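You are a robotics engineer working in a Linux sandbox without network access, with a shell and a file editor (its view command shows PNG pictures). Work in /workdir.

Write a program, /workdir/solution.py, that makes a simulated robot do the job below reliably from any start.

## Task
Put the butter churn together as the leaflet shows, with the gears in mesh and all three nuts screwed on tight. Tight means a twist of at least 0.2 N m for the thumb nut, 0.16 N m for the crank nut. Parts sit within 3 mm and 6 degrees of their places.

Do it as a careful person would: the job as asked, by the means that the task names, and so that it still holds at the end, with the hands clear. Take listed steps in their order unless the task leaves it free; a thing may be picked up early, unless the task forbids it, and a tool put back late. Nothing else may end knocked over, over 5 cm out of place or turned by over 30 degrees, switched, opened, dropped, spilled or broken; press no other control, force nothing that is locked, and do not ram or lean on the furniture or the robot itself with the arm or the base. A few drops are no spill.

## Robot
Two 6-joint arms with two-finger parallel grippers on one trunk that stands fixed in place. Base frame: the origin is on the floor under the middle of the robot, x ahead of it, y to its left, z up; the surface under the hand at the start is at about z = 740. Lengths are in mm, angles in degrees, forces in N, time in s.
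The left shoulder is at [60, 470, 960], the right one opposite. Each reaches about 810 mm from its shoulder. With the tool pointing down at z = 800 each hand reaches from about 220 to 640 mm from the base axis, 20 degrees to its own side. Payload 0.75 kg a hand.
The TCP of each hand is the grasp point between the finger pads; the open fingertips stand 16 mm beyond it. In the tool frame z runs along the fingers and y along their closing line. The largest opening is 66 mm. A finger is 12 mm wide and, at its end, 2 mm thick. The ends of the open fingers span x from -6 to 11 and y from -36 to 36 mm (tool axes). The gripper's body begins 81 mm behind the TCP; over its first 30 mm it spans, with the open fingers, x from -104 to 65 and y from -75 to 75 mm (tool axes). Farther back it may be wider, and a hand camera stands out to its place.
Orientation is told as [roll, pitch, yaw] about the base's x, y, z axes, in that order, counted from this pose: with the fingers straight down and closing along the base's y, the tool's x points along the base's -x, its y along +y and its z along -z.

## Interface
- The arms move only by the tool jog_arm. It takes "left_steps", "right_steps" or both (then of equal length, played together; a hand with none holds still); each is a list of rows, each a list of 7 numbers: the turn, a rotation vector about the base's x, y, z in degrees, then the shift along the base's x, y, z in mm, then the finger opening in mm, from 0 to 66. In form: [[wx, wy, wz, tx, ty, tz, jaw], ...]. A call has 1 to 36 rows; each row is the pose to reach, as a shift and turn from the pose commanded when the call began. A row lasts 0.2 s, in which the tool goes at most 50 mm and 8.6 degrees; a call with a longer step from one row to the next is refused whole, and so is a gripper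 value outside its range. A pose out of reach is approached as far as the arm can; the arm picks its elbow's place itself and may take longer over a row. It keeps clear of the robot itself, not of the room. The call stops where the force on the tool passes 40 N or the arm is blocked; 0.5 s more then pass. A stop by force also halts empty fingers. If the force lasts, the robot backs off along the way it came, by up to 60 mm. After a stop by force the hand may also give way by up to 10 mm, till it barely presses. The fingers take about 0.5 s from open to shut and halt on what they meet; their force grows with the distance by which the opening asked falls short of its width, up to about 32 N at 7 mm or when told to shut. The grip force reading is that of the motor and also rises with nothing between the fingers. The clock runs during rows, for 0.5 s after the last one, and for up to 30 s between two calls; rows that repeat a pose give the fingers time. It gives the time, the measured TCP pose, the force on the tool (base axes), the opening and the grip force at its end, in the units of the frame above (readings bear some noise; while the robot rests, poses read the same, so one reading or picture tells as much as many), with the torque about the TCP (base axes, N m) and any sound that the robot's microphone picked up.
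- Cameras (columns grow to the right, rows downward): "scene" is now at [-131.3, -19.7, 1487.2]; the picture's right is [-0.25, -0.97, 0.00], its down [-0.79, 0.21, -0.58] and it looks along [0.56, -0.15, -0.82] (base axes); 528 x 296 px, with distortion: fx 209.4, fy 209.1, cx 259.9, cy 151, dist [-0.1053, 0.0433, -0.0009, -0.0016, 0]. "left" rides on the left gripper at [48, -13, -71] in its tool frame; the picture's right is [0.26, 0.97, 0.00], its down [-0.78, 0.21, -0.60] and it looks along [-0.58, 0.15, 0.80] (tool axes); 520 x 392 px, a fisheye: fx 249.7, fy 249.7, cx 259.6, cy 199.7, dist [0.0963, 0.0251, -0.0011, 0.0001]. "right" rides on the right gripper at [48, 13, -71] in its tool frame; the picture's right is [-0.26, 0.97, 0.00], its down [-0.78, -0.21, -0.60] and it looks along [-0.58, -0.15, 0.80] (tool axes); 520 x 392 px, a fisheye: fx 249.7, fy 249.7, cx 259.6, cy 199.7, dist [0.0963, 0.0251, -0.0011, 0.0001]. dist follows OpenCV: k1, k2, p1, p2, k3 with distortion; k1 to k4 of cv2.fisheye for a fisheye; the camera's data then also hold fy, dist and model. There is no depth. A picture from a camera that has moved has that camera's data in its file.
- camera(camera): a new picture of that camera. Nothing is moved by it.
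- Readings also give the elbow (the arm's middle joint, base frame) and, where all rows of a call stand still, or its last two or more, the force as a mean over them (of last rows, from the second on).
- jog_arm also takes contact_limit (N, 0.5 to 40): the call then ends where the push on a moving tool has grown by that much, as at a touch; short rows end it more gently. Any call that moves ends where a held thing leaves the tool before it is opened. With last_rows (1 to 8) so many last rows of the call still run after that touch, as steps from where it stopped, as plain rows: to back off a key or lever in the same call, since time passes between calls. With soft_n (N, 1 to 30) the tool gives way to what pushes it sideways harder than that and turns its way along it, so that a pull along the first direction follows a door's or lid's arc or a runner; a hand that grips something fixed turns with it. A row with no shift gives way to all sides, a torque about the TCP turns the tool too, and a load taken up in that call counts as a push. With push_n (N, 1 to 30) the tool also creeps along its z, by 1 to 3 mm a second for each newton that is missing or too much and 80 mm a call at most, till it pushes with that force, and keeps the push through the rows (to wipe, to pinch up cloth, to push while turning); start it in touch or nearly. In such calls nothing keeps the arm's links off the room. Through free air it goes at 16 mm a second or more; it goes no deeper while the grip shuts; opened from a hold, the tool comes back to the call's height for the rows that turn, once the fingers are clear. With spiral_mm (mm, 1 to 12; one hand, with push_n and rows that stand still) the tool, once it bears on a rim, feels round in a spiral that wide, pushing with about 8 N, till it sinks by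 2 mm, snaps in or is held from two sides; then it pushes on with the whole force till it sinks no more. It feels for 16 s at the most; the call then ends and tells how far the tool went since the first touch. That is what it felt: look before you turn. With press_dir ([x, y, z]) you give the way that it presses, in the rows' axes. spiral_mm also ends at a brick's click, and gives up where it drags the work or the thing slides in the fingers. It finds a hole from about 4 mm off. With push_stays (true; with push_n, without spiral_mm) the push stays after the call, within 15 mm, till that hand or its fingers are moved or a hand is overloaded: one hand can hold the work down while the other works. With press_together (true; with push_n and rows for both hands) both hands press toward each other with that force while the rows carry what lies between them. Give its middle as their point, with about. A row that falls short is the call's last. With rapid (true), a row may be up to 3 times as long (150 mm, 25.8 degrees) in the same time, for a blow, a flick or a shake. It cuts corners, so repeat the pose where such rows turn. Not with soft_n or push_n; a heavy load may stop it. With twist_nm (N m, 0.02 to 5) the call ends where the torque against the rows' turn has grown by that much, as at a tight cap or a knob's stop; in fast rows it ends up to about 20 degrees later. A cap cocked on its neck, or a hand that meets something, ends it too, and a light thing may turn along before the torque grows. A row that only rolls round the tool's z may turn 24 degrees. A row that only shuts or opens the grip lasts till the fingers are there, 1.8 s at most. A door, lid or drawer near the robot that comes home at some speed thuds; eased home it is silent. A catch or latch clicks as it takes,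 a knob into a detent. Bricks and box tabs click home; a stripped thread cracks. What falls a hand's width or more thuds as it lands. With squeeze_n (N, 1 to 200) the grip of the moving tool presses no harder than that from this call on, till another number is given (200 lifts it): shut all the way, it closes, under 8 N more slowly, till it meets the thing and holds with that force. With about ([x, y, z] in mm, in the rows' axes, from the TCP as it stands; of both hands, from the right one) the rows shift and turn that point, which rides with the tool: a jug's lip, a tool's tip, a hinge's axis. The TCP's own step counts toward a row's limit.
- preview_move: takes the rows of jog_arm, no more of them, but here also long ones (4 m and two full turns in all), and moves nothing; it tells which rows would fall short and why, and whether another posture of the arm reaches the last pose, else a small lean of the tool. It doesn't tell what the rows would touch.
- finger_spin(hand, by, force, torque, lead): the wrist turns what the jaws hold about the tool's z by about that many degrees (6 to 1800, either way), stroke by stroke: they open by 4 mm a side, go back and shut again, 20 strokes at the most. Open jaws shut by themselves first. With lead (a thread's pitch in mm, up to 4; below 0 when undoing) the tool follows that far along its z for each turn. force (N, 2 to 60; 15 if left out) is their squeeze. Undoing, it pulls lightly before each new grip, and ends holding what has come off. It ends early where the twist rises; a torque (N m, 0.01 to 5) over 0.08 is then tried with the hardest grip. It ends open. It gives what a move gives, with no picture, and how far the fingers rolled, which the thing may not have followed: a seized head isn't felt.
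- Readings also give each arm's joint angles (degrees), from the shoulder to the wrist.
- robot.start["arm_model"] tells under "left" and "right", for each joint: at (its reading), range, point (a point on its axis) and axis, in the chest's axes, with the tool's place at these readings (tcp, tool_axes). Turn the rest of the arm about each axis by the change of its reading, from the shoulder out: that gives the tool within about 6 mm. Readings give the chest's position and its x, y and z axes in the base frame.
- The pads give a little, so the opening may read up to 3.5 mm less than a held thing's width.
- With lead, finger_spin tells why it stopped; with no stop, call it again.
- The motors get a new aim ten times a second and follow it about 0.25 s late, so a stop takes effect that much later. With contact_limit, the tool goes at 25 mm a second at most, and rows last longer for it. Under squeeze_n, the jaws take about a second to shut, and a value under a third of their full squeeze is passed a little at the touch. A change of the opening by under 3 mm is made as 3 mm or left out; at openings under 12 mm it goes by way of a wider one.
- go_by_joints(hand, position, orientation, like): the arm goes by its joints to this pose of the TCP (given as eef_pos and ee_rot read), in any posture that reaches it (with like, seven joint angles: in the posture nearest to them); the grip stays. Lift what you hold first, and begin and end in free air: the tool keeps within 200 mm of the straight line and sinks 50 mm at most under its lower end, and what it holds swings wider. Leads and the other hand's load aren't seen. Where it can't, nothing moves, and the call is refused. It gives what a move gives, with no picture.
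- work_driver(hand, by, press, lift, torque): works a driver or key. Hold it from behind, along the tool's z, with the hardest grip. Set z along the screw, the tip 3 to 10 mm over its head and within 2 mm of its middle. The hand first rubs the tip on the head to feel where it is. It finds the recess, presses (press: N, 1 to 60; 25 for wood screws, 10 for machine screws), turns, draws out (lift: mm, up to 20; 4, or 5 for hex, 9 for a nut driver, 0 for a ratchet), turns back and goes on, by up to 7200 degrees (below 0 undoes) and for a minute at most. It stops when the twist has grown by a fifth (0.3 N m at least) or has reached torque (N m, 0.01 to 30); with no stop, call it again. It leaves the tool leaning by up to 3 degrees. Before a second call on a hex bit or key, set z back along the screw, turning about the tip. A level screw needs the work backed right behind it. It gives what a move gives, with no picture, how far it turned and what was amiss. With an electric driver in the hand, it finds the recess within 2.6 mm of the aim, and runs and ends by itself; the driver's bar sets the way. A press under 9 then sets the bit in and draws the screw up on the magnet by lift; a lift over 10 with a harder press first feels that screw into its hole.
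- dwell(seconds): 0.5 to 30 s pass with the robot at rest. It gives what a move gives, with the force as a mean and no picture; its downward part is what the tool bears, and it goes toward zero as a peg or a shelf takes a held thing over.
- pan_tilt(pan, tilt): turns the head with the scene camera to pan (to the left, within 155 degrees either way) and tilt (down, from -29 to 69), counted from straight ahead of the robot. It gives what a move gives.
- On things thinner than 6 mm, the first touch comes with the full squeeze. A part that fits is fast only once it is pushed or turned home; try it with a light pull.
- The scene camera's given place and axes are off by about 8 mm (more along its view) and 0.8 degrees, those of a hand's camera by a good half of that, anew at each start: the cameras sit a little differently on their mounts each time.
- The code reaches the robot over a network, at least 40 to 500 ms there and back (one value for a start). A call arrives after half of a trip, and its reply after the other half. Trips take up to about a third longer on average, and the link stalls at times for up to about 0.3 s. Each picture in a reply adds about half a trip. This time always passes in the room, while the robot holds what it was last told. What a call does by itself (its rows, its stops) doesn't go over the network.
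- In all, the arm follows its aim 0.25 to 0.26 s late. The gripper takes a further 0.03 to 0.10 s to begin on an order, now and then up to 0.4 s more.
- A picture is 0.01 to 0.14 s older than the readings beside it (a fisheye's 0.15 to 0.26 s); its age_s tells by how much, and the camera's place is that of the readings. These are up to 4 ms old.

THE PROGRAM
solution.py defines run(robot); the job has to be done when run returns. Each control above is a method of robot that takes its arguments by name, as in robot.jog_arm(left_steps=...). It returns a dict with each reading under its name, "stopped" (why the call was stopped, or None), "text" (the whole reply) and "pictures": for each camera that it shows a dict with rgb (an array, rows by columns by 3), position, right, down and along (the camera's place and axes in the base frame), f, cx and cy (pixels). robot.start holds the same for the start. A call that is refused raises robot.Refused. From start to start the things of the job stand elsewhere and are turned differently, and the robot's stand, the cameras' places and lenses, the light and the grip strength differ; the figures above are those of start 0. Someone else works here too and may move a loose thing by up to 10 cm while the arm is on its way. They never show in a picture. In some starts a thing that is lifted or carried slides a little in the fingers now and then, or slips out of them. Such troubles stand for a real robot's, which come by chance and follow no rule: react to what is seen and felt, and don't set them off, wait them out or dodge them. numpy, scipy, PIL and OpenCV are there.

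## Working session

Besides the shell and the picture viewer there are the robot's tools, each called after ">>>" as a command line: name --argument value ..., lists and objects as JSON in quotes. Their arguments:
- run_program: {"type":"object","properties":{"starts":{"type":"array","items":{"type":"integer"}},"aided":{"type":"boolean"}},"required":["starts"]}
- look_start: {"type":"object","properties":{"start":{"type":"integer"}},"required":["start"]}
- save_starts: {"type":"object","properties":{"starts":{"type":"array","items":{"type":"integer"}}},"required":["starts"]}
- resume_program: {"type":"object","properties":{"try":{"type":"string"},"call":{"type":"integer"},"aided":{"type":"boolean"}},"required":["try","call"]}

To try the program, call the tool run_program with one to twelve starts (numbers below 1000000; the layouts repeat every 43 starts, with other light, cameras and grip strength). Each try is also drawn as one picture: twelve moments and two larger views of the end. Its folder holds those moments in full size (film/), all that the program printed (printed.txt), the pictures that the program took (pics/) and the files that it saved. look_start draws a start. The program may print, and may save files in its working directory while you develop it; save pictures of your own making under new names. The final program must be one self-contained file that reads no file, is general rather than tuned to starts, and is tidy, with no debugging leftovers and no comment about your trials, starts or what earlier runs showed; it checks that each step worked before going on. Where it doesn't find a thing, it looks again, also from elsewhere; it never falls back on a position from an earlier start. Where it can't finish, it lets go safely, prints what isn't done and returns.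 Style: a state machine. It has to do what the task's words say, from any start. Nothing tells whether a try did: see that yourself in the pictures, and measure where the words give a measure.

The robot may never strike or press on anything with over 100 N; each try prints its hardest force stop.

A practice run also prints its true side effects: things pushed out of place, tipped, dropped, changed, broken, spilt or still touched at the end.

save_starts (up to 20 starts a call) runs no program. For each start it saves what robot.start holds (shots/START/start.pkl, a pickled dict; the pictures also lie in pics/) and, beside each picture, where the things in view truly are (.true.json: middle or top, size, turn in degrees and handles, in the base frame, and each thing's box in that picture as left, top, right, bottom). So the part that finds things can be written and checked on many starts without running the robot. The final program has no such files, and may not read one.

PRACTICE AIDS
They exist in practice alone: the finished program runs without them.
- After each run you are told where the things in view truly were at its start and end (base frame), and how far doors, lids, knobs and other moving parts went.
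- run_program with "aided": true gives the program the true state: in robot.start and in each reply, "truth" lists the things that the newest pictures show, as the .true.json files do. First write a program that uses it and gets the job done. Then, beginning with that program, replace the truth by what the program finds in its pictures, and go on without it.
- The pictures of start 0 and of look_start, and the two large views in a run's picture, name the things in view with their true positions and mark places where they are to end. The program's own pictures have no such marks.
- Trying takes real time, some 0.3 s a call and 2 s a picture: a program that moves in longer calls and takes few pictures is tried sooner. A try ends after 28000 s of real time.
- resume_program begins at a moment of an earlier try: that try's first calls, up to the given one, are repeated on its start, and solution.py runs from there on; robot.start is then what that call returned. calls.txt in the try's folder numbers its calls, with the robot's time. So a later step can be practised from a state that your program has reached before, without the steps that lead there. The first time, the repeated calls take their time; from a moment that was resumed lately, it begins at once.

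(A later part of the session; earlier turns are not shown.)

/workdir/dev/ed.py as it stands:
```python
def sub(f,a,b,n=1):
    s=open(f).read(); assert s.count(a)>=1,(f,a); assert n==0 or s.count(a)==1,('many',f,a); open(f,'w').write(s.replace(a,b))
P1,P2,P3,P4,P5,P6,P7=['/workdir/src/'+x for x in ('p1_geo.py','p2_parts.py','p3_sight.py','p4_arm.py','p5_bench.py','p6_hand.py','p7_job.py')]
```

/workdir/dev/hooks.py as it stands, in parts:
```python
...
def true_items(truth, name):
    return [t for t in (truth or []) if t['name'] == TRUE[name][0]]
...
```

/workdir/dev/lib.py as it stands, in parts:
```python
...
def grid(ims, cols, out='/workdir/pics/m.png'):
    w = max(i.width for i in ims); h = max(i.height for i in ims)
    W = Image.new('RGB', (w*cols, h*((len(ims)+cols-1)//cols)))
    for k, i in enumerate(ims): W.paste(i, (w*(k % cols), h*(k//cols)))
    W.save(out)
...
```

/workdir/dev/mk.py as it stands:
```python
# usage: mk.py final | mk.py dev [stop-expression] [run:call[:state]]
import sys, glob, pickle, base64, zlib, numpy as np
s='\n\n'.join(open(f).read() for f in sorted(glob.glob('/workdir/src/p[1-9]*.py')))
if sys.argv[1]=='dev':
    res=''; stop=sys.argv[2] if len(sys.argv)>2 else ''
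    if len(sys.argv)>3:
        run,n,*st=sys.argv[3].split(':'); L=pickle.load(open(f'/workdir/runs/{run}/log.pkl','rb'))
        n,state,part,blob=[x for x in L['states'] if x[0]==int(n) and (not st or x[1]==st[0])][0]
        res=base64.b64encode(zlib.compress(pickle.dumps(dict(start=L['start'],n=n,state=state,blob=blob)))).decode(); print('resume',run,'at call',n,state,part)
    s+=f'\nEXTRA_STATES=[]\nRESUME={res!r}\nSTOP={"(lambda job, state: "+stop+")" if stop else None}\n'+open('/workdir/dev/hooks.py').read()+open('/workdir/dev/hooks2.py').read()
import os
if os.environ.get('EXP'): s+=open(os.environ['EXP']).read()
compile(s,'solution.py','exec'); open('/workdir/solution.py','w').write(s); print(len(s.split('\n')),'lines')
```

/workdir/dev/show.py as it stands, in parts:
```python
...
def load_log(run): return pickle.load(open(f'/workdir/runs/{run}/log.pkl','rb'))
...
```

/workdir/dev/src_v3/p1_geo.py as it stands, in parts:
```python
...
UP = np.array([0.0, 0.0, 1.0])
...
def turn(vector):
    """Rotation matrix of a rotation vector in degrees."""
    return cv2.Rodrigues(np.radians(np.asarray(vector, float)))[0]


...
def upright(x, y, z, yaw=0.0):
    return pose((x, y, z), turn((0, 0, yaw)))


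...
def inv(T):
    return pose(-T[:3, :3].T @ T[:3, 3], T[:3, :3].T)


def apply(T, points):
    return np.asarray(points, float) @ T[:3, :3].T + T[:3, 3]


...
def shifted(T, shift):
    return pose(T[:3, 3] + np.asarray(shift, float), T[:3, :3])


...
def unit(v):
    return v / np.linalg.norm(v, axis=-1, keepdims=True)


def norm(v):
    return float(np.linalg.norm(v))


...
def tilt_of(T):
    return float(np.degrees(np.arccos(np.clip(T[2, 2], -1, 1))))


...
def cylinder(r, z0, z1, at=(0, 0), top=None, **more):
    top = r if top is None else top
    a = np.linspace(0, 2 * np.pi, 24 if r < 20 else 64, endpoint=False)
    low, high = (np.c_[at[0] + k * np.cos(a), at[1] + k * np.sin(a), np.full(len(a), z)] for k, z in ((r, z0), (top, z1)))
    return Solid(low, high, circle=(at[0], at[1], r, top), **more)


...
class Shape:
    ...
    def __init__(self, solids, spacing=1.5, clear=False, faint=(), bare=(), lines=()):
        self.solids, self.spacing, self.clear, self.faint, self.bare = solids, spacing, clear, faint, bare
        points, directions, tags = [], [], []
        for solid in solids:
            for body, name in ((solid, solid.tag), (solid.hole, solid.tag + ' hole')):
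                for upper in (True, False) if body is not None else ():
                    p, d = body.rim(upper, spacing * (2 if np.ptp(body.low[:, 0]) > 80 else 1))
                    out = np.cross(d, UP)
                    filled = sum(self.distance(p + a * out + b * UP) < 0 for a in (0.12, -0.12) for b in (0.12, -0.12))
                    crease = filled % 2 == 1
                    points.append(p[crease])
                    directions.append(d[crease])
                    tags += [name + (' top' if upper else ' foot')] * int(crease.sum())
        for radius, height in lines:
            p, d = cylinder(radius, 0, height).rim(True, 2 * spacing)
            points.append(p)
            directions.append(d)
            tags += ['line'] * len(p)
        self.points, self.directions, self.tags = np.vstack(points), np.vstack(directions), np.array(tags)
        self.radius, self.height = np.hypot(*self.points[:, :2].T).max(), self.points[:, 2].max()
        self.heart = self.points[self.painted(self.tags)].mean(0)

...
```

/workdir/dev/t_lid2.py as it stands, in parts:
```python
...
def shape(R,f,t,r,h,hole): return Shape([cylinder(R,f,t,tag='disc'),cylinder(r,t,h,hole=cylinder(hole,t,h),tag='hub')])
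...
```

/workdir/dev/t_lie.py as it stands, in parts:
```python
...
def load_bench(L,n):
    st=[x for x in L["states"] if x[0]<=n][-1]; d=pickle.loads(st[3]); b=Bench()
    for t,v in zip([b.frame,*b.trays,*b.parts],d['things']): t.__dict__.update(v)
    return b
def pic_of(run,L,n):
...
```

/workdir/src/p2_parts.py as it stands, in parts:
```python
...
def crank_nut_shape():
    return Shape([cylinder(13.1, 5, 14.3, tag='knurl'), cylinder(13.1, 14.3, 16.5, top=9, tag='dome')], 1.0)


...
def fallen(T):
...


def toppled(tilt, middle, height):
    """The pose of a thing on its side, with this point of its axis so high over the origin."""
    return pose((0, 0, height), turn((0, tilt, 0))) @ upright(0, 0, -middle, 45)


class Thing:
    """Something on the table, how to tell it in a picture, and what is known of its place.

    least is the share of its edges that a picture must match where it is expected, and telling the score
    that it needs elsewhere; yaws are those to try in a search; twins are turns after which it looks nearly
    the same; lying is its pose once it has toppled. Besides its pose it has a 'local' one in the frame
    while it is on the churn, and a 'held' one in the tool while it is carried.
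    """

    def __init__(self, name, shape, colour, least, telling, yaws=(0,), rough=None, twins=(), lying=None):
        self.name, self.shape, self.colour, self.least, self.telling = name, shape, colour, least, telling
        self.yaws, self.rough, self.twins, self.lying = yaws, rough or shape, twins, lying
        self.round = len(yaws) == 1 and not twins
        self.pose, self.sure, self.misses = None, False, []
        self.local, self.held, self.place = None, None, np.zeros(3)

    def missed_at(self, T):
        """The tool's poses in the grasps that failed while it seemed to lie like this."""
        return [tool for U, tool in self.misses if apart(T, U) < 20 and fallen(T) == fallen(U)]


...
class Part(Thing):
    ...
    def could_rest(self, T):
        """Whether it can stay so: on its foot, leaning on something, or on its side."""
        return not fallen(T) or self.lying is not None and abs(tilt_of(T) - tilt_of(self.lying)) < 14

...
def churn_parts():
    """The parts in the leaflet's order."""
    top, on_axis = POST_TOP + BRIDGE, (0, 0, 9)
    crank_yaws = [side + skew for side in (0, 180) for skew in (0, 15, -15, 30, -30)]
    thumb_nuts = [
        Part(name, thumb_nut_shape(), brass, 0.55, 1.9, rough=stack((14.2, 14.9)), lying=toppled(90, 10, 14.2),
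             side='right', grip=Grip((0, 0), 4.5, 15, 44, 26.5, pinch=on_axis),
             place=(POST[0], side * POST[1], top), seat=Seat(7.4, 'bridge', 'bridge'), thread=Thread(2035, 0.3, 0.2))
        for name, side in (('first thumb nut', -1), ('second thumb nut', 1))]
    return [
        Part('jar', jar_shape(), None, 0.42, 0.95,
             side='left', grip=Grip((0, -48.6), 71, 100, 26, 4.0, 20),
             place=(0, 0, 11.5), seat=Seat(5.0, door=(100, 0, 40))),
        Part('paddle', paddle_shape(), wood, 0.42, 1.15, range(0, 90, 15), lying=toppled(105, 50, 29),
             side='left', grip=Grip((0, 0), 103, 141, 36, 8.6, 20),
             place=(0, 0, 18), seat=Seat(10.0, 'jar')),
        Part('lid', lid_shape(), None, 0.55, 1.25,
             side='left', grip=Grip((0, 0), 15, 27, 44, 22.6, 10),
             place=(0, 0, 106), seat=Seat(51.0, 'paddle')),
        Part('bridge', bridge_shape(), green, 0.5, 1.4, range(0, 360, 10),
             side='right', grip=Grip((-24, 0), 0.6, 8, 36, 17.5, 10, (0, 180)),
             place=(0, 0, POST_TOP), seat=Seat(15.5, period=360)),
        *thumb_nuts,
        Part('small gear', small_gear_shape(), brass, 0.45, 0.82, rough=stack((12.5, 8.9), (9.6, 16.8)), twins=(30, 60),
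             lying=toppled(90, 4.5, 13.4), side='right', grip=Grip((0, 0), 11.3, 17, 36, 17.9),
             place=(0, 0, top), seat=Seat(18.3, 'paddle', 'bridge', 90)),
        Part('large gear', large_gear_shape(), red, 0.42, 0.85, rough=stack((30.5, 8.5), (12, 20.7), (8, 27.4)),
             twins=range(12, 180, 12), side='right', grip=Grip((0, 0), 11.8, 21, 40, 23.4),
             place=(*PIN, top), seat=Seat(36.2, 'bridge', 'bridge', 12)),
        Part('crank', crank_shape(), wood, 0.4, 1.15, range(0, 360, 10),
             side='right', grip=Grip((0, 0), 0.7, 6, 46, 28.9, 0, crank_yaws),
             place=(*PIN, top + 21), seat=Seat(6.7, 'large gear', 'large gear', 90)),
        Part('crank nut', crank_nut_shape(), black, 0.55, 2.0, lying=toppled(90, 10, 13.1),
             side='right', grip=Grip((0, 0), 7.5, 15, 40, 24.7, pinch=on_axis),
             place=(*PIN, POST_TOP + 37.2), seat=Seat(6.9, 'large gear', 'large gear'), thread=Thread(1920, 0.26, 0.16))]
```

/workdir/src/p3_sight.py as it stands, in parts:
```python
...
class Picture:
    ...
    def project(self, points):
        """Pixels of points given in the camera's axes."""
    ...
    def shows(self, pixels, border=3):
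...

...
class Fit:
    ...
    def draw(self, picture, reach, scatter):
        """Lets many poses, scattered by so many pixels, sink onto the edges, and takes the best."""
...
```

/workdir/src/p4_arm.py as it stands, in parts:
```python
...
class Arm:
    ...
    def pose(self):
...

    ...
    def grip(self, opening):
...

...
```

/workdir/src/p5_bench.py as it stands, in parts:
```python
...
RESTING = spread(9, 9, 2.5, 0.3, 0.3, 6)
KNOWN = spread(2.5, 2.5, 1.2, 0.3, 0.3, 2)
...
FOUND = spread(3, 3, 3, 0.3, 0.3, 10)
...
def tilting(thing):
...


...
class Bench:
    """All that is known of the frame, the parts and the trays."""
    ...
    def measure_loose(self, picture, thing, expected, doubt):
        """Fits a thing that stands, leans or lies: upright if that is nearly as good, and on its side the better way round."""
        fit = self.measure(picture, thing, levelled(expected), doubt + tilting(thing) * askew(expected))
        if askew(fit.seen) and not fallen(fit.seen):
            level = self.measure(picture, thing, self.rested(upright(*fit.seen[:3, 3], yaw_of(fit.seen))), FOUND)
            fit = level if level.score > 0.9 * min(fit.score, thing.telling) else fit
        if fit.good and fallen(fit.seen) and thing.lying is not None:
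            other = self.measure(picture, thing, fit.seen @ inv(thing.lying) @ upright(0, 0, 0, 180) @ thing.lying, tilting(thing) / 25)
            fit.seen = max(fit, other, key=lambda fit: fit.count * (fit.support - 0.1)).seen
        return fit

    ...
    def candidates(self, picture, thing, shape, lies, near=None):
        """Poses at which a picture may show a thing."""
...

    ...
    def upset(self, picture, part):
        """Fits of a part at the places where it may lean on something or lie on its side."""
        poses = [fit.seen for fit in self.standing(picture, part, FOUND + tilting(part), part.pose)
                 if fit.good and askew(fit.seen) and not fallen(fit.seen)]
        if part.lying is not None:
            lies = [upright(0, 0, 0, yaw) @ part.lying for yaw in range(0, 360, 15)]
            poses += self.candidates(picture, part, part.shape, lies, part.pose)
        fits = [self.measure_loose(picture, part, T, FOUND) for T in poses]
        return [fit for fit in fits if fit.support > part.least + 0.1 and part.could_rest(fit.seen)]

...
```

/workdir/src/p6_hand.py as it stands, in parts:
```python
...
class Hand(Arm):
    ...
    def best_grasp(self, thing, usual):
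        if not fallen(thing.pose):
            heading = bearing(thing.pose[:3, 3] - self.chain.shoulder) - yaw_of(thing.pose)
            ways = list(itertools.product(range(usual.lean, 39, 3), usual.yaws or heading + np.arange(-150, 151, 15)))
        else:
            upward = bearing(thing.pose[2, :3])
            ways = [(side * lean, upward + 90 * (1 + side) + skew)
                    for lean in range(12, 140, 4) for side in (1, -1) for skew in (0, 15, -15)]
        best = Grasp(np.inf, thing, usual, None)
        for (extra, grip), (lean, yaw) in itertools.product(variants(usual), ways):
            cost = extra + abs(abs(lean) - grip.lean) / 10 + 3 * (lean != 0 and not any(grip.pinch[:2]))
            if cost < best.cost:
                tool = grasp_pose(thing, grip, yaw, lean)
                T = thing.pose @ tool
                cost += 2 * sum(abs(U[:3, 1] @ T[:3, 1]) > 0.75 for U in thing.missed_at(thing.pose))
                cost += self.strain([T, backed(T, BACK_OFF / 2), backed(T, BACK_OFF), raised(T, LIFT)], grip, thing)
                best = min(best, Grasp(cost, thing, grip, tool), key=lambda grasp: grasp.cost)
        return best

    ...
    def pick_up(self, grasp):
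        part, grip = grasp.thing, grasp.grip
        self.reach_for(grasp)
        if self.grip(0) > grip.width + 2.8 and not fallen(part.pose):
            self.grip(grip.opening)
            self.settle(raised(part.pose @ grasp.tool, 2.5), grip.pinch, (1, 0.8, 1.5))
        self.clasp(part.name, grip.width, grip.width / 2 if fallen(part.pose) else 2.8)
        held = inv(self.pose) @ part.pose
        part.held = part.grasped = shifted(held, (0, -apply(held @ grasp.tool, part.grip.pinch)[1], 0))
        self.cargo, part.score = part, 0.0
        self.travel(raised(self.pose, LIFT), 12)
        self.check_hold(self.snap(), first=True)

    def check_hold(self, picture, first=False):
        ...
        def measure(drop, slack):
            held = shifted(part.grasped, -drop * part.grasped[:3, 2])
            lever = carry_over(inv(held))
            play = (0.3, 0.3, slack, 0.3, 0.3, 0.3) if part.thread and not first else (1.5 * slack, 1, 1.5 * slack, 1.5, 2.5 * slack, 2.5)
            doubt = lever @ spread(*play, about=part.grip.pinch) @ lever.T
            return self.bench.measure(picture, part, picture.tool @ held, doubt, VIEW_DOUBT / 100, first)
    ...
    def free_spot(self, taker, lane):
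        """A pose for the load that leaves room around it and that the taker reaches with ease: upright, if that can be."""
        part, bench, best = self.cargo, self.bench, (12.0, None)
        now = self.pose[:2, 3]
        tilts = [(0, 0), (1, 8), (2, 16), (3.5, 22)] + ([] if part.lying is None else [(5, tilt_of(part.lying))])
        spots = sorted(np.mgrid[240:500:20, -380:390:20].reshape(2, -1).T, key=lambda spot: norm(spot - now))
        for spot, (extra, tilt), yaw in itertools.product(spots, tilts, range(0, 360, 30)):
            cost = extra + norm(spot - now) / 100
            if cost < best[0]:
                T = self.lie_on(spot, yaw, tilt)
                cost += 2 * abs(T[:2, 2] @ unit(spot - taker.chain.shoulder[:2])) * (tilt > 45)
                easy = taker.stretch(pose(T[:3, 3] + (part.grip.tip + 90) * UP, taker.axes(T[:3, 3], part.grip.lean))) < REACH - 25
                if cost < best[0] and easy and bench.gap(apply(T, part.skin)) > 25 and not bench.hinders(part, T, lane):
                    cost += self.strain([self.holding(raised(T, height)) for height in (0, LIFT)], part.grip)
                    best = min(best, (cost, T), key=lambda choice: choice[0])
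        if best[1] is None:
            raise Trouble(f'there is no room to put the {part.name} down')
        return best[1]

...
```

View /workdir/pics/m.png

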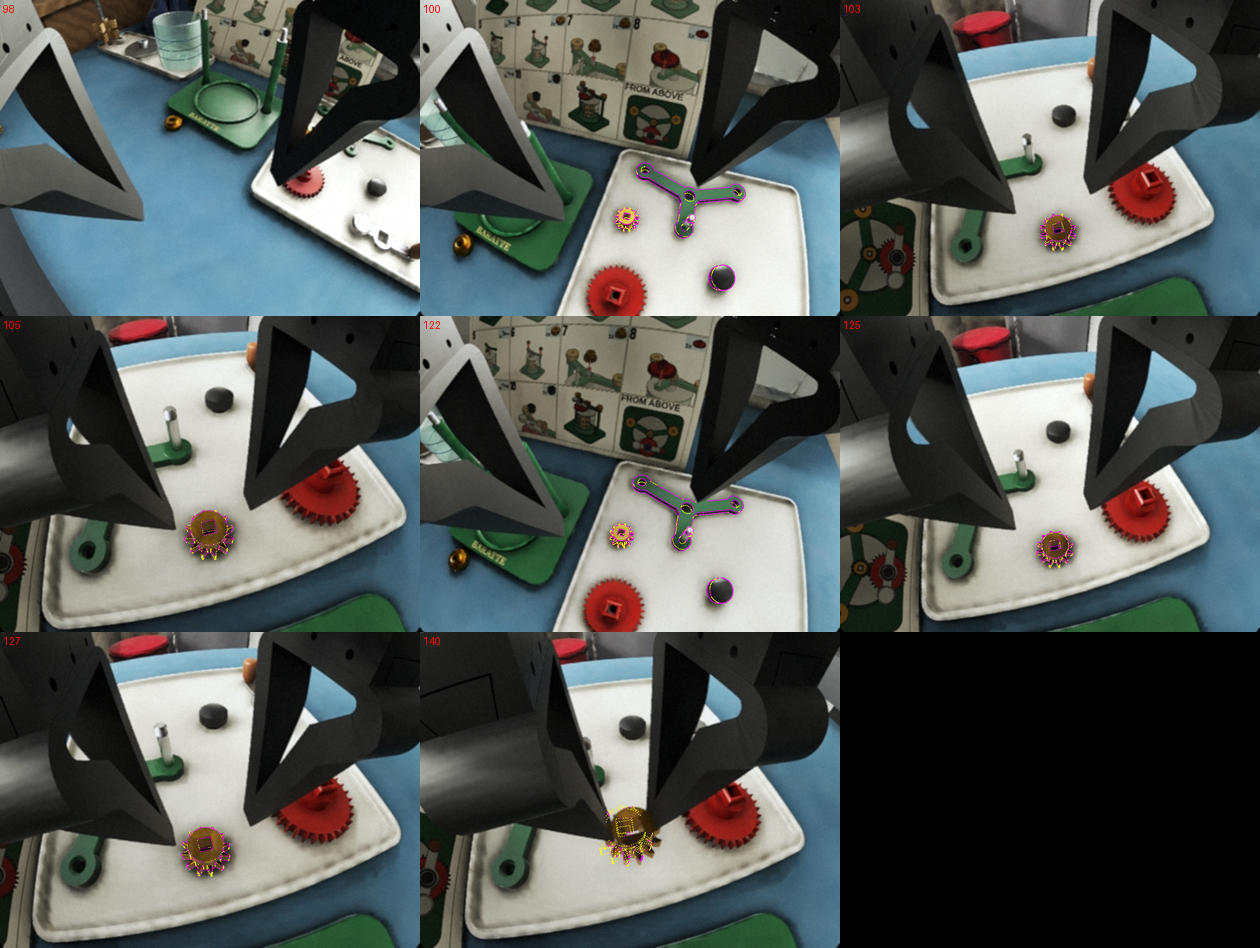

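```bash
cd /workdir/dev; nproc; cat > t_flip.py <<'EOF'
from t_lie import *
from multiprocessing import Pool
W={'first thumb nut':10.15,'second thumb nut':10.15,'small gear':4.45,'crank nut':9.65}
def one(run):
    out=[]
    try: L=load_log(run)
    except Exception: return out
    for s in L['shots']:
        st=[x for x in L['states'] if x[0]<s['n']]
        if not st or st[-1][1] not in ('find','pick') or s['opening']<30: continue
        for name,exp,f in s['fits'][:]:
            if name in W and name==st[-1][2] and f['good']:
                T=[t for t in true_items(s['truth'],name)]
                if not T: continue
                t=min(T,key=lambda t:norm(np.array(t['centre'])-f['seen'][:3,3]))
                if norm(np.array(t['centre'])-f['seen'][:3,3])>25: continue
                b=load_bench(L,s['n']-1); th=b.named[name]; p,_=pic_of(run,L,s['n'])
                a=b.measure(p,th,f['seen'],KNOWN)
                flip=pose((0,0,2*W[name]),turn((0,180,0)))
                o=b.measure(p,th,a.seen@flip,KNOWN)
                out.append((run,s['n'],name,t['tilt'],round(tilt_of(a.seen)),round(norm(a.pose[:3,3])),[(round(x.support,2),x.count,round(x.score,2),round(x.seen[2,3]-t['foot_top_z'][0],1)) for x in (a,o)])); break
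    return out
if __name__=='__main__':
    runs=[os.path.basename(d) for r in sys.argv[1:] for d in sorted(glob.glob(f'/workdir/runs/{r}*'))]
    R=sum(Pool(os.cpu_count()).map(one,runs,1),[]); pickle.dump(R,open('flip.pkl','wb'))
    for nm in ('thumb','small','crank'):
        for lo,hi in ((0,125),(125,200),(200,400)):
            X=[r for r in R if nm in r[2] and lo<r[5]<=hi and r[3]<10 and r[4]<10]
            if X:
                ds=np.array([r[6][1][0]-r[6][0][0] for r in X]); dm=np.array([r[6][1][1]*(r[6][1][0]-.3)/(r[6][0][1]*(r[6][0][0]-.3)) for r in X]); sc=np.array([r[6][1][2]/max(r[6][0][2],.01) for r in X])
                print(nm,lo,hi,len(X),'supp',np.percentile([r[6][0][0] for r in X],[0,50,100]).round(2),'dsupp',np.percentile(ds,[0,50,95,100]).round(2),'merit',np.percentile(dm,[0,50,95,100]).round(2),'score',np.percentile(sc,[50,95,100]).round(2))
    for r in R:
        if r[3]>=10 or r[4]>=10: print(r)
EOF
time python3 t_flip.py 035 036 037 2>&1 | cut -c1-200 | tail -50
```

```text
2
thumb 0 125 15 supp [0.73 0.83 0.91] dsupp [-0.35 -0.29 -0.23 -0.22] merit [0.58 0.63 0.76 0.77] score [0.67 0.69 0.7 ]
thumb 125 200 89 supp [0.6  0.85 0.96] dsupp [-0.39 -0.35 -0.27 -0.24] merit [0.17 0.59 0.71 0.76] score [0.68 0.7  0.71]
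thumb 200 400 52 supp [0.76 0.86 0.96] dsupp [-0.45 -0.33 -0.3  -0.27] merit [0.48 0.61 0.7  0.71] score [0.72 0.74 0.75]
small 0 125 2 supp [0.62 0.62 0.62] dsupp [-0.17 -0.16 -0.16 -0.16] merit [0.47 0.49 0.5  0.5 ] score [0.71 0.72 0.72]
small 125 200 44 supp [0.56 0.67 0.78] dsupp [-0.24 -0.2  -0.13 -0.06] merit [0.29 0.49 0.61 0.81] score [0.7  0.79 0.86]
small 200 400 23 supp [0.55 0.64 0.74] dsupp [-0.2  -0.15 -0.12 -0.11] merit [0.35 0.56 0.7  0.71] score [0.75 0.8  0.81]
crank 0 125 3 supp [0.82 0.86 0.91] dsupp [-0.11 -0.11 -0.01  0.  ] merit [0.63 0.65 0.78 0.79] score [0.9  0.98 0.99]
crank 125 200 46 supp [0.69 0.9  0.95] dsupp [-0.12 -0.02  0.05  0.06] merit [0.64 0.77 0.87 0.9 ] score [0.98 1.06 1.08]
crank 200 400 24 supp [0.79 0.83 0.93] dsupp [-0.09  0.06  0.08  0.09] merit [0.7  0.9  0.95 0.97] score [1.07 1.12 1.12]
('035_start2', 359, 'second thumb nut', 90, 90, 260, [(0.78, 251, 1.9, np.float64(14.2)), (0.77, 202, 2.13, np.float64(12.8))])
('035_start2', 361, 'second thumb nut', 90, 88, 171, [(0.68, 248, 1.99, np.float64(7.9)), (0.73, 193, 2.19, np.float64(9.0))])
('035_start2', 363, 'second thumb nut', 90, 94, 119, [(0.6, 258, 1.89, np.float64(12.7)), (0.68, 177, 2.16, np.float64(11.4))])
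('035_start2', 388, 'second thumb nut', 90, 89, 250, [(0.81, 248, 1.97, np.float64(21.2)), (0.57, 215, 1.26, np.float64(21.3))])
('035_start2', 390, 'second thumb nut', 90, 91, 175, [(0.86, 209, 2.26, np.float64(18.9)), (0.56, 249, 1.49, np.float64(17.9))])
('035_start2', 392, 'second thumb nut', 90, 91, 134, [(0.83, 209, 2.21, np.float64(18.3)), (0.55, 247, 1.42, np.float64(17.5))])
('035_start45', 375, 'second thumb nut', 90, 89, 247, [(0.76, 250, 1.81, np.float64(14.1)), (0.76, 204, 1.94, np.float64(13.8))])
('035_start45', 377, 'second thumb nut', 90, 90, 155, [(0.6, 248, 1.82, np.float64(9.9)), (0.64, 192, 1.92, np.float64(9.4))])
('035_start45', 386, 'second thumb nut', 90, 90, 242, [(0.68, 250, 1.75, np.float64(10.4)), (0.75, 203, 2.0, np.float64(10.1))])
('035_start45', 388, 'second thumb nut', 90, 90, 151, [(0.62, 248, 1.85, np.float64(9.2)), (0.65, 192, 1.93, np.float64(9.1))])
('035_start45', 399, 'second thumb nut', 90, 89, 243, [(0.68, 250, 1.76, np.float64(9.3)), (0.78, 203, 2.02, np.float64(9.4))])
('035_start45', 401, 'second thumb nut', 90, 88, 149, [(0.63, 249, 1.85, np.float64(10.3)), (0.68, 191, 1.9, np.float64(14.1))])
('035_start45', 410, 'second thumb nut', 90, 89, 239, [(0.67, 248, 1.76, np.float64(12.8)), (0.78, 203, 2.02, np.float64(12.2))])
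('035_start45', 412, 'second thumb nut', 90, 89, 155, [(0.64, 250, 1.88, np.float64(9.7)), (0.65, 192, 1.9, np.float64(9.8))])
('035_start58', 615, 'crank nut', 0, 19, 143, [(0.82, 211, 1.89, np.float64(1.0)), (0.81, 158, 1.81, np.float64(19.2))])
('035_start58', 639, 'crank nut', 47, 0, 268, [(0.74, 224, 2.24, np.float64(7.8)), (0.72, 184, 2.16, np.float64(29.4))])
('036_start45', 373, 'second thumb nut', 90, 90, 242, [(0.74, 250, 1.85, np.float64(10.6)), (0.78, 202, 2.0, np.float64(9.8))])
('036_start45', 375, 'second thumb nut', 90, 89, 153, [(0.65, 249, 1.85, np.float64(9.7)), (0.65, 192, 1.87, np.float64(9.7))])
('036_start45', 377, 'second thumb nut', 90, 90, 109, [(0.55, 249, 1.72, np.float64(11.5)), (0.56, 176, 1.81, np.float64(11.6))])
('036_start45', 402, 'second thumb nut', 90, 89, 243, [(0.68, 250, 1.72, np.float64(15.4)), (0.53, 216, 1.15, np.float64(15.3))])
('036_start45', 404, 'second thumb nut', 90, 90, 159, [(0.88, 210, 2.26, np.float64(15.4)), (0.59, 249, 1.5, np.float64(14.6))])
('036_start45', 406, 'second thumb nut', 90, 91, 116, [(0.81, 210, 2.02, np.float64(16.4)), (0.56, 247, 1.33, np.float64(15.6))])
('036_start59', 553, 'small gear', 180, 72, 256, [(0.46, 383, 0.88, np.float64(21.9)), (0.41, 454, 0.52, np.float64(23.2))])
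('036_start59', 562, 'small gear', 180, 0, 260, [(0.55, 485, 1.11, np.float64(1.6)), (0.49, 471, 1.08, np.float64(12.1))])
real	1m37.770s
user	3m10.760s
sys	0m1.045s
```

```bash
cd /workdir/dev; cat > t_flip2.py <<'EOF'
from t_lie import *
ims=[]
for run in ['037_start0','037_start7','037_start16','037_start18','036_start59']:
    L=load_log(run)
    for s in L['shots']:
        for t in s['truth'] or []:
            if t['name'] in ('thumb nut','crank nut','small gear') and t.get('tilt',0)>100:
                p,_=pic_of(run,L,s['n']); c=apply(inv(p.camera),np.array(t['centre'],float)); uv=p.project(c)
                if p.shows(uv[None])[0] and norm(c)<400:
                    h=28*250/norm(c); im=draw(p,[],8,(*(uv-h),*(uv+h))).resize((150,150),Image.LANCZOS); ImageDraw.Draw(im).text((3,3),f"{run[4:]} {s['n']} {t['tilt']}",fill='red'); ims.append(im); print(run,s['n'],t['name'],t['centre'],t['tilt'],round(norm(c)))
grid(ims,8)
EOF
rm -f ../pics/m.png; python3 t_flip2.py
```

```text
037_start0 100 small gear [391.0, -154.0, 748.0] 180 279
037_start0 102 small gear [391.0, -154.0, 748.0] 180 308
037_start0 104 small gear [391.0, -154.0, 748.0] 180 232
037_start0 113 small gear [391.0, -154.0, 748.0] 180 209
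037_start0 120 small gear [391.0, -154.0, 748.0] 180 357
037_start0 122 small gear [391.0, -154.0, 748.0] 180 323
037_start7 102 small gear [304.0, -237.0, 748.0] 180 230
037_start7 119 small gear [304.0, -237.0, 748.0] 180 247
037_start7 119 crank nut [408.0, -260.0, 759.0] 142 268
037_start7 121 small gear [304.0, -237.0, 748.0] 180 311
037_start7 121 crank nut [408.0, -260.0, 759.0] 142 319
037_start7 123 crank nut [408.0, -260.0, 759.0] 142 336
037_start16 98 thumb nut [432.0, 26.0, 747.0] 180 332
037_start16 100 thumb nut [432.0, 26.0, 747.0] 180 330
037_start16 122 thumb nut [432.0, 26.0, 747.0] 180 328
037_start16 147 thumb nut [432.0, 26.0, 747.0] 180 386
037_start16 172 thumb nut [432.0, 26.0, 747.0] 180 352
037_start18 61 thumb nut [373.0, 22.0, 747.0] 180 268
037_start18 78 thumb nut [373.0, 22.0, 747.0] 180 312
037_start18 80 thumb nut [373.0, 22.0, 747.0] 180 309
037_start18 82 thumb nut [373.0, 22.0, 747.0] 180 282
037_start18 119 thumb nut [373.0, 22.0, 747.0] 180 340
036_start59 527 small gear [493.0, -111.0, 748.0] 180 359
036_start59 529 small gear [493.0, -111.0, 748.0] 180 371
036_start59 533 small gear [493.0, -111.0, 748.0] 180 197
036_start59 541 small gear [493.0, -111.0, 748.0] 180 365
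036_start59 543 small gear [493.0, -111.0, 748.0] 180 313
036_start59 545 small gear [493.0, -111.0, 748.0] 180 182
036_start59 551 small gear [493.0, -111.0, 748.0] 180 361
036_start59 553 small gear [493.0, -111.0, 748.0] 180 272
036_start59 555 small gear [493.0, -111.0, 748.0] 180 168
036_start59 560 small gear [493.0, -111.0, 748.0] 180 358
036_start59 562 small gear [493.0, -111.0, 748.0] 180 253
036_start59 564 small gear [493.0, -111.0, 748.0] 180 170
```

View /workdir/pics/m.png

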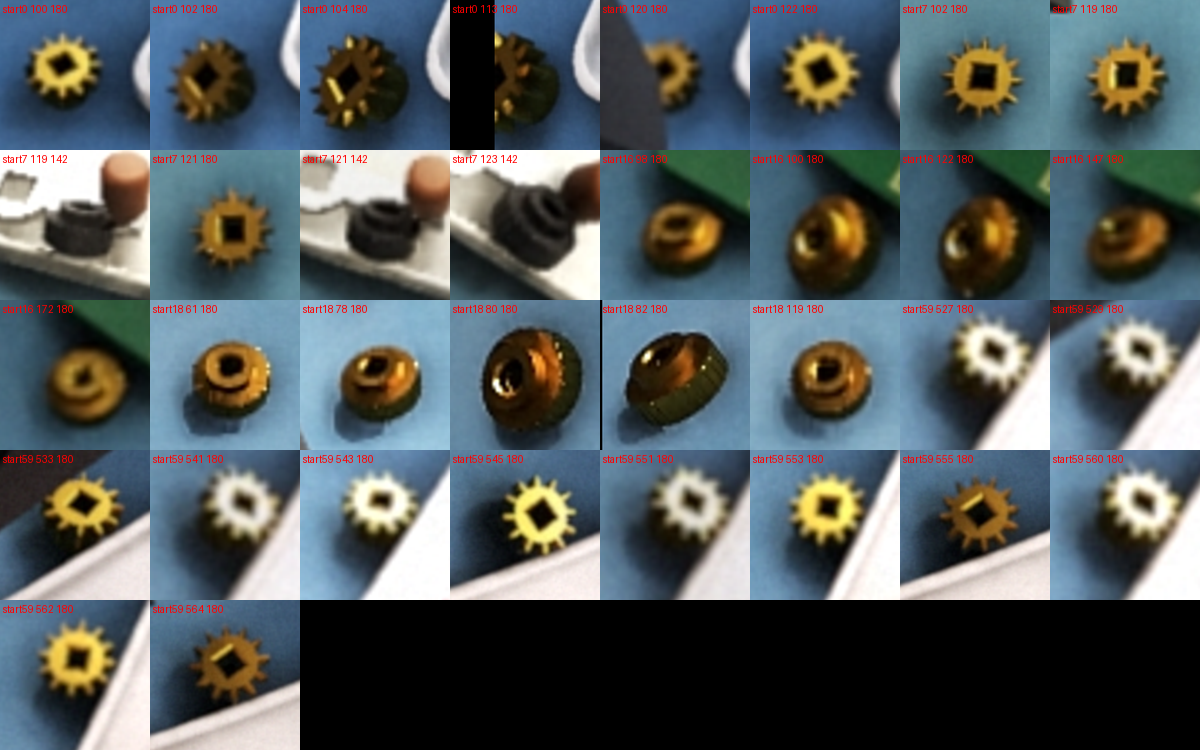

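```bash
cd /workdir/dev; cp -r ../src src_v4; cat > /tmp/e1.py <<'EOF'
from ed import *
sub(P1,"""        self.radius, self.height = np.hypot(*self.points[:, :2].T).max(), self.points[:, 2].max()
""","""        radii = np.hypot(*self.points[:, :2].T)
        self.radius, self.height = radii.max(), self.points[:, 2].max()
        self.waist = self.points[radii > 0.95 * self.radius, 2].mean()
""")
sub(P2,'''def toppled(tilt, middle, height):
    """The pose of a thing on its side, with this point of its axis so high over the origin."""
    return pose((0, 0, height), turn((0, tilt, 0))) @ upright(0, 0, -middle, 45)
''','''def headlong(T):
    return tilt_of(T) > 135
''')
sub(P2,"lying is its pose once it has toppled.","rests are the tilts at which it can lie once it has toppled.")
sub(P2,"twins=(), lying=None):","twins=(), rests=()):")
sub(P2,"self.twins, self.lying = yaws, rough or shape, twins, lying","self.twins, self.rests = yaws, rough or shape, twins, rests")
sub(P2,'''    def missed_at(self, T):''','''    def lying(self, tilt, yaw):
        """Its pose when it has toppled onto the origin."""
        T = upright(0, 0, 0, yaw) @ pose(axes=turn((0, tilt, 0))) @ upright(0, 0, 0, 45)
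        return shifted(T, -np.r_[apply(T, (0, 0, self.shape.waist))[:2], apply(T, self.shape.points)[:, 2].min()])

    def swapped(self, T):
        """The pose with the ends swapped that looks most like this one."""
        middle = apply(T, (0, 0, self.shape.waist))
        return pose(middle, turn(180 * (UP if abs(T[2, 2]) < 0.8 else T[:3, 1]))) @ shifted(T, -middle)

    def missed_at(self, T):''')
sub(P2,'''on its foot, leaning on something, or on its side."""
        return not fallen(T) or self.lying is not None and abs(tilt_of(T) - tilt_of(self.lying)) < 14''','''on its foot, leaning on something, on its side or on its head."""
        return not fallen(T) or any(abs(tilt_of(T) - rest) < 14 for rest in self.rests)''')
sub(P2,"lying=toppled(90, 10, 14.2)","rests=(90, 180)")
sub(P2,"lying=toppled(105, 50, 29)","rests=(105,)")
sub(P2,"lying=toppled(90, 4.5, 13.4)","rests=(90, 118, 180)")
sub(P2,"lying=toppled(90, 10, 13.1)","rests=(90, 47, 180)")
sub(P2,"cylinder(13.1, 14.3, 16.5, top=9, tag='dome')], 1.0)","cylinder(13.1, 14.3, 16.5, top=9, tag='dome'),\n                  cylinder(8.4, 0, 5, hole=cylinder(3.4, 0, 5), tag='collar')], 1.0)")
EOF
python3 /tmp/e1.py; cat lib.py | head -30; cat > t_flip3.py <<'EOF'
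from t_lie import *
b=Bench()
for nm in ('paddle','first thumb nut','small gear','crank nut'):
    th=b.named[nm]; print(nm, th.shape.waist, [apply(th.lying(t,0),(0,0,th.shape.waist)).round(1) for t in th.rests])
NM={'thumb nut':'first thumb nut','crank nut':'crank nut','small gear':'small gear'}
for run in ['037_start0','037_start7','037_start16','037_start18','036_start59']:
    L=load_log(run)
    for s in L['shots']:
        for t in s['truth'] or []:
            if t['name'] in NM and t.get('tilt',0)>170:
                p,_=pic_of(run,L,s['n']); c=apply(inv(p.camera),np.array(t['centre'],float)); uv=p.project(c)
                if p.shows(uv[None],15)[0] and norm(c)<340:
                    th=b.named[NM[t['name']]]
                    u=b.measure(p,th,upright(*t['centre'][:2],740),RESTING,twins=True)
                    d=b.measure(p,th,shifted(th.lying(180,0),(*t['centre'][:2],740)),RESTING,twins=True)
                    u2=b.measure(p,th,th.swapped(d.seen),KNOWN,twins=True); d2=b.measure(p,th,th.swapped(u.seen),KNOWN,twins=True)
                    view=np.degrees(np.arccos(unit(p.camera[:3,3]-t['centre'])[2]))
                    print(run[4:],s['n'],t['name'],round(norm(c)),f'view {view:.0f}',' | '.join(f'{x.support:.2f} {x.count} {x.score:.2f} m{x.count*(x.support-.3):.0f} z{apply(x.seen,(0,0,th.shape.waist))[2]-740:.0f}' for x in (u,d,u2,d2)))
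EOF
python3 t_flip3.py
```

```text
# dev: loads the source modules into one namespace
import glob, pickle, os, sys, json
for _f in sorted(glob.glob('/workdir/src/p[1-9]*.py')): exec(compile(open(_f).read(), _f, 'exec'))
from PIL import Image, ImageDraw
np.set_printoptions(suppress=True, linewidth=200, precision=2)
def draw(pic, items, sc=2, box=None):
    im = Image.fromarray(pic.rgb).resize((pic.size[0]*sc, pic.size[1]*sc), Image.BICUBIC); d = ImageDraw.Draw(im)
    for uv, col in items:
        for u, v in (uv+.5)*sc-.5: d.rectangle((u-.5, v-.5, u+.5, v+.5), fill=col)
    if box is not None: im = im.crop([int(x*sc) for x in box])
    return im.rotate(180)
def grid(ims, cols, out='/workdir/pics/m.png'):
    w = max(i.width for i in ims); h = max(i.height for i in ims)
    W = Image.new('RGB', (w*cols, h*((len(ims)+cols-1)//cols)))
    for k, i in enumerate(ims): W.paste(i, (w*(k % cols), h*(k//cols)))
    W.save(out)
def zoom(pic, uv, size=390, col='magenta', pad=12):
    m = (uv.min(0)+uv.max(0))/2; h = np.ptp(uv, axis=0).max()/2+pad; sc = int(np.ceil(size/2/h))
    return draw(pic, [(uv, col)] if col else [], sc, (*(m-h), *(m+h))).resize((size, size), Image.LANCZOS)
class Fake:
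    def __init__(s, start): s.start = startTraceback (most recent call last):
  File "/tmp/e1.py", line 1, in <module>
    from ed import *
ModuleNotFoundError: No module named 'ed'
Traceback (most recent call last):
  File "/workdir/dev/t_flip3.py", line 4, in <module>
    th=b.named[nm]; print(nm, th.shape.waist, [apply(th.lying(t,0),(0,0,th.shape.waist)).round(1) for t in th.rests])
                              ^^^^^^^^^^^^^^
AttributeError: 'Shape' object has no attribute 'waist'. Did you mean: 'faint'?
```

```bash
cd /workdir/dev; PYTHONPATH=. python3 /tmp/e1.py; python3 t_flip3.py
```

```text
paddle 44.85 [array([ 0. ,  0. , 30.3])]
first thumb nut 10.150000000000002 [array([ 0. ,  0. , 14.2]), array([0. , 0. , 4.8])]
small gear 4.449999999999999 [array([ 0. ,  0. , 13.4]), array([ 0. ,  0. , 14.3]), array([ 0. ,  0. , 12.4])]
crank nut 11.2 [array([ 0. ,  0. , 13.1]), array([ 0. ,  0. , 13.8]), array([0. , 0. , 3.1])]
start0 100 small gear 279 view 33 0.44 445 0.00 m62 z5 | 0.71 463 1.17 m190 z13 | 0.59 441 1.06 m126 z13 | 0.63 461 1.11 m151 z8
start0 102 small gear 308 view 35 0.53 435 0.94 m100 z6 | 0.65 461 1.03 m160 z11 | 0.52 435 0.91 m98 z11 | 0.65 462 1.07 m163 z7
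start0 104 small gear 232 view 44 0.46 419 0.94 m68 z8 | 0.60 449 1.18 m136 z11 | 0.45 418 0.00 m63 z10 | 0.60 450 1.20 m135 z9
start0 122 small gear 323 view 16 0.59 506 1.13 m145 z5 | 0.63 490 1.09 m162 z14 | 0.57 505 1.08 m136 z13 | 0.58 491 1.09 m138 z5
start7 102 small gear 230 view 9 0.65 517 1.40 m179 z6 | 0.61 485 1.25 m152 z13 | 0.59 516 1.30 m152 z13 | 0.61 485 1.27 m149 z8
start7 119 small gear 247 view 23 0.51 478 0.89 m102 z4 | 0.67 480 1.18 m178 z12 | 0.56 477 1.09 m125 z11 | 0.65 481 1.17 m171 z6
start7 121 small gear 311 view 12 0.56 508 0.98 m132 z4 | 0.57 490 0.94 m134 z12 | 0.51 508 0.90 m105 z11 | 0.58 489 0.97 m135 z5
start16 98 thumb nut 332 view 47 0.81 180 2.07 m91 z6 | 0.76 266 1.84 m122 z5 | 0.80 179 2.07 m90 z5 | 0.75 267 1.83 m119 z6
start16 100 thumb nut 330 view 44 0.81 180 2.12 m91 z6 | 0.65 268 1.72 m93 z5 | 0.82 179 2.14 m92 z5 | 0.64 267 1.71 m90 z6
start16 122 thumb nut 328 view 45 0.70 179 1.93 m72 z5 | 0.58 268 1.60 m76 z3 | 0.70 179 1.95 m72 z3 | 0.57 268 1.57 m72 z5
start18 61 thumb nut 268 view 32 0.84 178 2.35 m97 z6 | 0.81 266 2.14 m136 z5 | 0.83 178 2.35 m94 z5 | 0.83 265 2.15 m140 z6
start18 78 thumb nut 312 view 44 0.86 179 2.28 m100 z4 | 0.85 267 2.06 m146 z3 | 0.85 179 2.29 m98 z2 | 0.83 268 2.06 m143 z3
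start18 80 thumb nut 309 view 40 0.81 179 2.26 m91 z7 | 0.67 266 1.83 m97 z5 | 0.81 179 2.28 m91 z6 | 0.67 268 1.83 m100 z7
start18 82 thumb nut 282 view 62 0.76 199 1.97 m92 z7 | 0.74 251 1.81 m111 z7 | 0.75 199 1.96 m89 z7 | 0.73 251 1.79 m107 z7
start59 533 small gear 197 view 38 0.38 396 0.00 m31 z5 | 0.62 382 1.28 m121 z13 | 0.52 349 1.11 m76 z12 | 0.54 390 1.24 m92 z8
start59 543 small gear 313 view 38 0.44 427 0.00 m60 z7 | 0.60 467 0.76 m139 z15 | 0.46 425 0.72 m67 z14 | 0.55 453 0.70 m111 z10
start59 545 small gear 182 view 22 0.38 463 0.00 m38 z7 | 0.59 460 1.26 m135 z18 | 0.52 452 1.11 m101 z19 | 0.38 469 0.94 m39 z7
start59 553 small gear 272 view 21 0.53 472 1.12 m108 z6 | 0.58 483 1.15 m137 z15 | 0.49 474 1.09 m92 z14 | 0.53 483 1.11 m109 z8
start59 555 small gear 168 view 17 0.37 475 0.00 m32 z5 | 0.51 466 1.15 m98 z13 | 0.45 478 0.00 m72 z12 | 0.35 455 0.91 m24 z6
start59 562 small gear 253 view 18 0.48 487 1.07 m87 z5 | 0.54 471 1.14 m114 z15 | 0.50 485 1.06 m98 z13 | 0.47 488 1.04 m82 z6
start59 564 small gear 170 view 16 0.37 458 0.00 m31 z6 | 0.53 479 1.10 m108 z14 | 0.41 480 0.00 m53 z13 | 0.43 477 1.03 m63 z7
```

```bash
cd /workdir/dev; cat > e.py <<'EOF'
from ed import *
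sub(P1,"radii > 0.95 * self.radius","radii > 0.99 * self.radius")
sub(P2,'''        return shifted(T, -np.r_[apply(T, (0, 0, self.shape.waist))[:2], apply(T, self.shape.points)[:, 2].min()])''','''        return shifted(T, -self.ground(T))''')
sub(P2,'''    def lying(self, tilt, yaw):''','''    def ground(self, T):
        """The point under its widest part, level with its lowest."""
        return np.r_[apply(T, (0, 0, self.shape.waist))[:2], apply(T, self.shape.points)[:, 2].min()]

    def lying(self, tilt, yaw):''')
sub(P2,'''        middle = apply(T, (0, 0, self.shape.waist))
        return pose(middle, turn(180 * (UP if abs(T[2, 2]) < 0.8 else T[:3, 1]))) @ shifted(T, -middle)''','''        U = pose(axes=turn(180 * (UP if abs(T[2, 2]) < 0.8 else T[:3, 1]))) @ T
        return shifted(U, self.ground(T) - self.ground(U))''')
sub(P5,'''upright if that is nearly as good, and on its side the better way round."""''','''upright if that is nearly as good, and the better way round."""''')
sub(P5,'''        if fit.good and fallen(fit.seen) and thing.lying is not None:
            other = self.measure(picture, thing, fit.seen @ inv(thing.lying) @ upright(0, 0, 0, 180) @ thing.lying, tilting(thing) / 25)
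            fit.seen = max(fit, other, key=lambda fit: fit.count * (fit.support - 0.1)).seen
''','''        sideways = fallen(fit.seen) and not headlong(fit.seen)
        if fit.count and (sideways and fit.good or 180 in thing.rests):
            other = self.measure(picture, thing, thing.swapped(fit.seen), tilting(thing) / 25 if sideways else FOUND)
            other.score, chance = max(fit.score, other.score), 0.1 if sideways else 0.3
            fit = max(fit, other, key=lambda fit: fit.count * (fit.support - chance))
''')
sub(P5,'''        if part.lying is not None:
            lies = [upright(0, 0, 0, yaw) @ part.lying for yaw in range(0, 360, 15)]
            poses += self.candidates(picture, part, part.shape, lies, part.pose)
''','''        if part.rests:
            lies = [part.lying(tilt, yaw) for tilt in part.rests for yaw in range(0, 360 if tilt < 180 else 30, 15)]
            poses += self.candidates(picture, part, part.shape, lies, part.pose)
''')
sub(P5,"may lean on something or lie on its side.","may lean on something or has toppled.")
sub(P6,'''            ways = [(side * lean, upward + 90 * (1 + side) + skew)
                    for lean in range(12, 140, 4) for side in (1, -1) for skew in (0, 15, -15)]
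''','''            leans, skews = range(12, 140, 4), (0, 15, -15)
            if headlong(thing.pose):
                leans, skews, usual = range(120, 152, 4), range(0, 360, 15), usual._replace(tip=thing.shape.waist - 5.5, top=0)
            ways = [(side * lean, upward + 90 * (1 + side) + skew) for lean in leans for side in (1, -1) for skew in skews]
''')
sub(P6,"grip.width / 2 if fallen(part.pose) else 2.8","0.6 * grip.width if fallen(part.pose) else 2.8")
sub(P6,'''        tilts = [(0, 0), (1, 8), (2, 16), (3.5, 22)] + ([] if part.lying is None else [(5, tilt_of(part.lying))])
''','''        tilts = [(0, 0), (1, 8), (2, 16), (3.5, 22)] + [(4.5, 36)] * (180 in part.rests)
        tilts += [(5 + step, rest + 8 * step) for rest in part.rests[:1] for step in range(3)]
''')
sub(P6,'''            play = (0.3, 0.3, slack, 0.3, 0.3, 0.3) if part.thread and not first else (1.5 * slack, 1, 1.5 * slack, 1.5, 2.5 * slack, 2.5)
''','''            play = (1.5 * slack, 1, 1.5 * slack, 1.5, 2.5 * slack, 2.5)
            if part.thread and not first:
                play = (0.3, 0.3, slack, 0.3, 0.3, 0.3)
''')
EOF
python3 e.py; cat > t_flip.py <<'EOF'
from t_lie import *
from multiprocessing import Pool
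def one(run):
    out=[]
    try: L=load_log(run)
    except Exception: return out
    for s in L['shots']:
        st=[x for x in L['states'] if x[0]<s['n']]
        if not st or st[-1][1] not in ('find','pick') or s['opening']<30: continue
        done=set()
        for name,exp,f in s['fits'][:]:
            if ('nut' in name or name=='small gear') and name not in done and (name==st[-1][2] or s['n']%3==0):
                done.add(name); T=[t for t in true_items(s['truth'],name)]
                if not T: continue
                t=min(T,key=lambda t:norm(np.array(t['centre'])-f['seen'][:3,3]))
                if norm(np.array(t['centre'])-f['seen'][:3,3])>25: continue
                b=load_bench(L,s['n']-1); th=b.named[name]; p,_=pic_of(run,L,s['n']); rec=[]
                old=b.measure
                def m(*a,**k): r=old(*a,**k); rec.append((round(tilt_of(r.seen)),round(r.support,2),r.count,round(r.count*(r.support-.3)))); return r
                b.measure=m
                a=b.measure_loose(p,th,exp,RESTING)
                out.append((run,s['n'],name,t['tilt'],round(tilt_of(a.seen)),round(norm(a.pose[:3,3])),round(a.score,2),round(f['score'],2),rec))
    return out
if __name__=='__main__':
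    runs=[os.path.basename(d) for r in sys.argv[1:] for d in sorted(glob.glob(f'/workdir/runs/{r}*'))]
    R=sum(Pool(os.cpu_count()).map(one,runs,1),[]); pickle.dump(R,open('flip.pkl','wb'))
    for nm in ('thumb','small','crank'):
        X=[r for r in R if nm in r[2] and r[3]<10 and r[4]<10 and len(r[-1])>1]
        print(nm,len(X),'ratio',np.percentile([r[-1][-1][3]/r[-1][-2][3] for r in X],[0,50,95,99,100]).round(2),'score new/old',np.percentile([r[6]/max(r[7],.1) for r in X],[0,5,50,95]).round(2))
    for r in R:
        if abs(r[3]-r[4])>=10 or r[3]>100: print(r)
EOF
time python3 t_flip.py 035 036 037 2>&1 | cut -c1-200 | tail -50
```

```text
thumb 164 ratio [0.15 0.6  0.7  0.76 0.83] score new/old [0.99 1.   1.   1.  ]
small 83 ratio [-0.06  0.39  0.64  0.74  0.8 ] score new/old [0.99 1.   1.   1.  ]
crank 106 ratio [-0.36  0.62  0.81  0.89  0.91] score new/old [0.94 1.   1.   1.01]
('035_start58', 639, 'crank nut', 47, 0, 268, 2.24, 2.24, [(0, 0.74, 223, 99), (180, 0.5, 307, 61)])
('035_start58', 642, 'crank nut', 47, 0, 175, 0.0, 0.0, [(0, 0.52, 221, 50), (180, 0.36, 300, 19)])
('036_start59', 553, 'small gear', 180, 72, 255, 0.92, 0.92, [(72, 0.49, 418, 81), (72, 0.41, 416, 45)])
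('036_start59', 555, 'small gear', 180, 180, 159, 1.16, 0.0, [(0, 0.38, 483, 40), (180, 0.52, 476, 105)])
('036_start59', 562, 'small gear', 180, 0, 260, 1.1, 1.1, [(0, 0.54, 485, 118), (180, 0.55, 471, 117)])
('036_start59', 564, 'small gear', 180, 180, 160, 1.1, 0.0, [(0, 0.34, 481, 19), (180, 0.52, 478, 107)])
real	2m12.312s
user	4m18.024s
sys	0m1.425s
```

```bash
cd /workdir/dev; cat > e.py <<'EOF'
from ed import *
sub(P5,'''            other.score, chance = max(fit.score, other.score), 0.1 if sideways else 0.3
            fit = max(fit, other, key=lambda fit: fit.count * (fit.support - chance))
''','''            chance, habit = 0.1 if sideways else 0.3, 1.2 if headlong(expected) else 1.0
            if other.count * (other.support - chance) > habit * fit.count * (fit.support - chance):
                fit, other.score = other, max(fit.score, other.score)
''')
EOF
python3 e.py; python3 mk.py dev "job.setbacks[job.part]>=6 or job.bench.named['small gear'].done" 036_start59:524:aim
```

```text
resume 036_start59 at call 524 aim small gear
2301 lines
```

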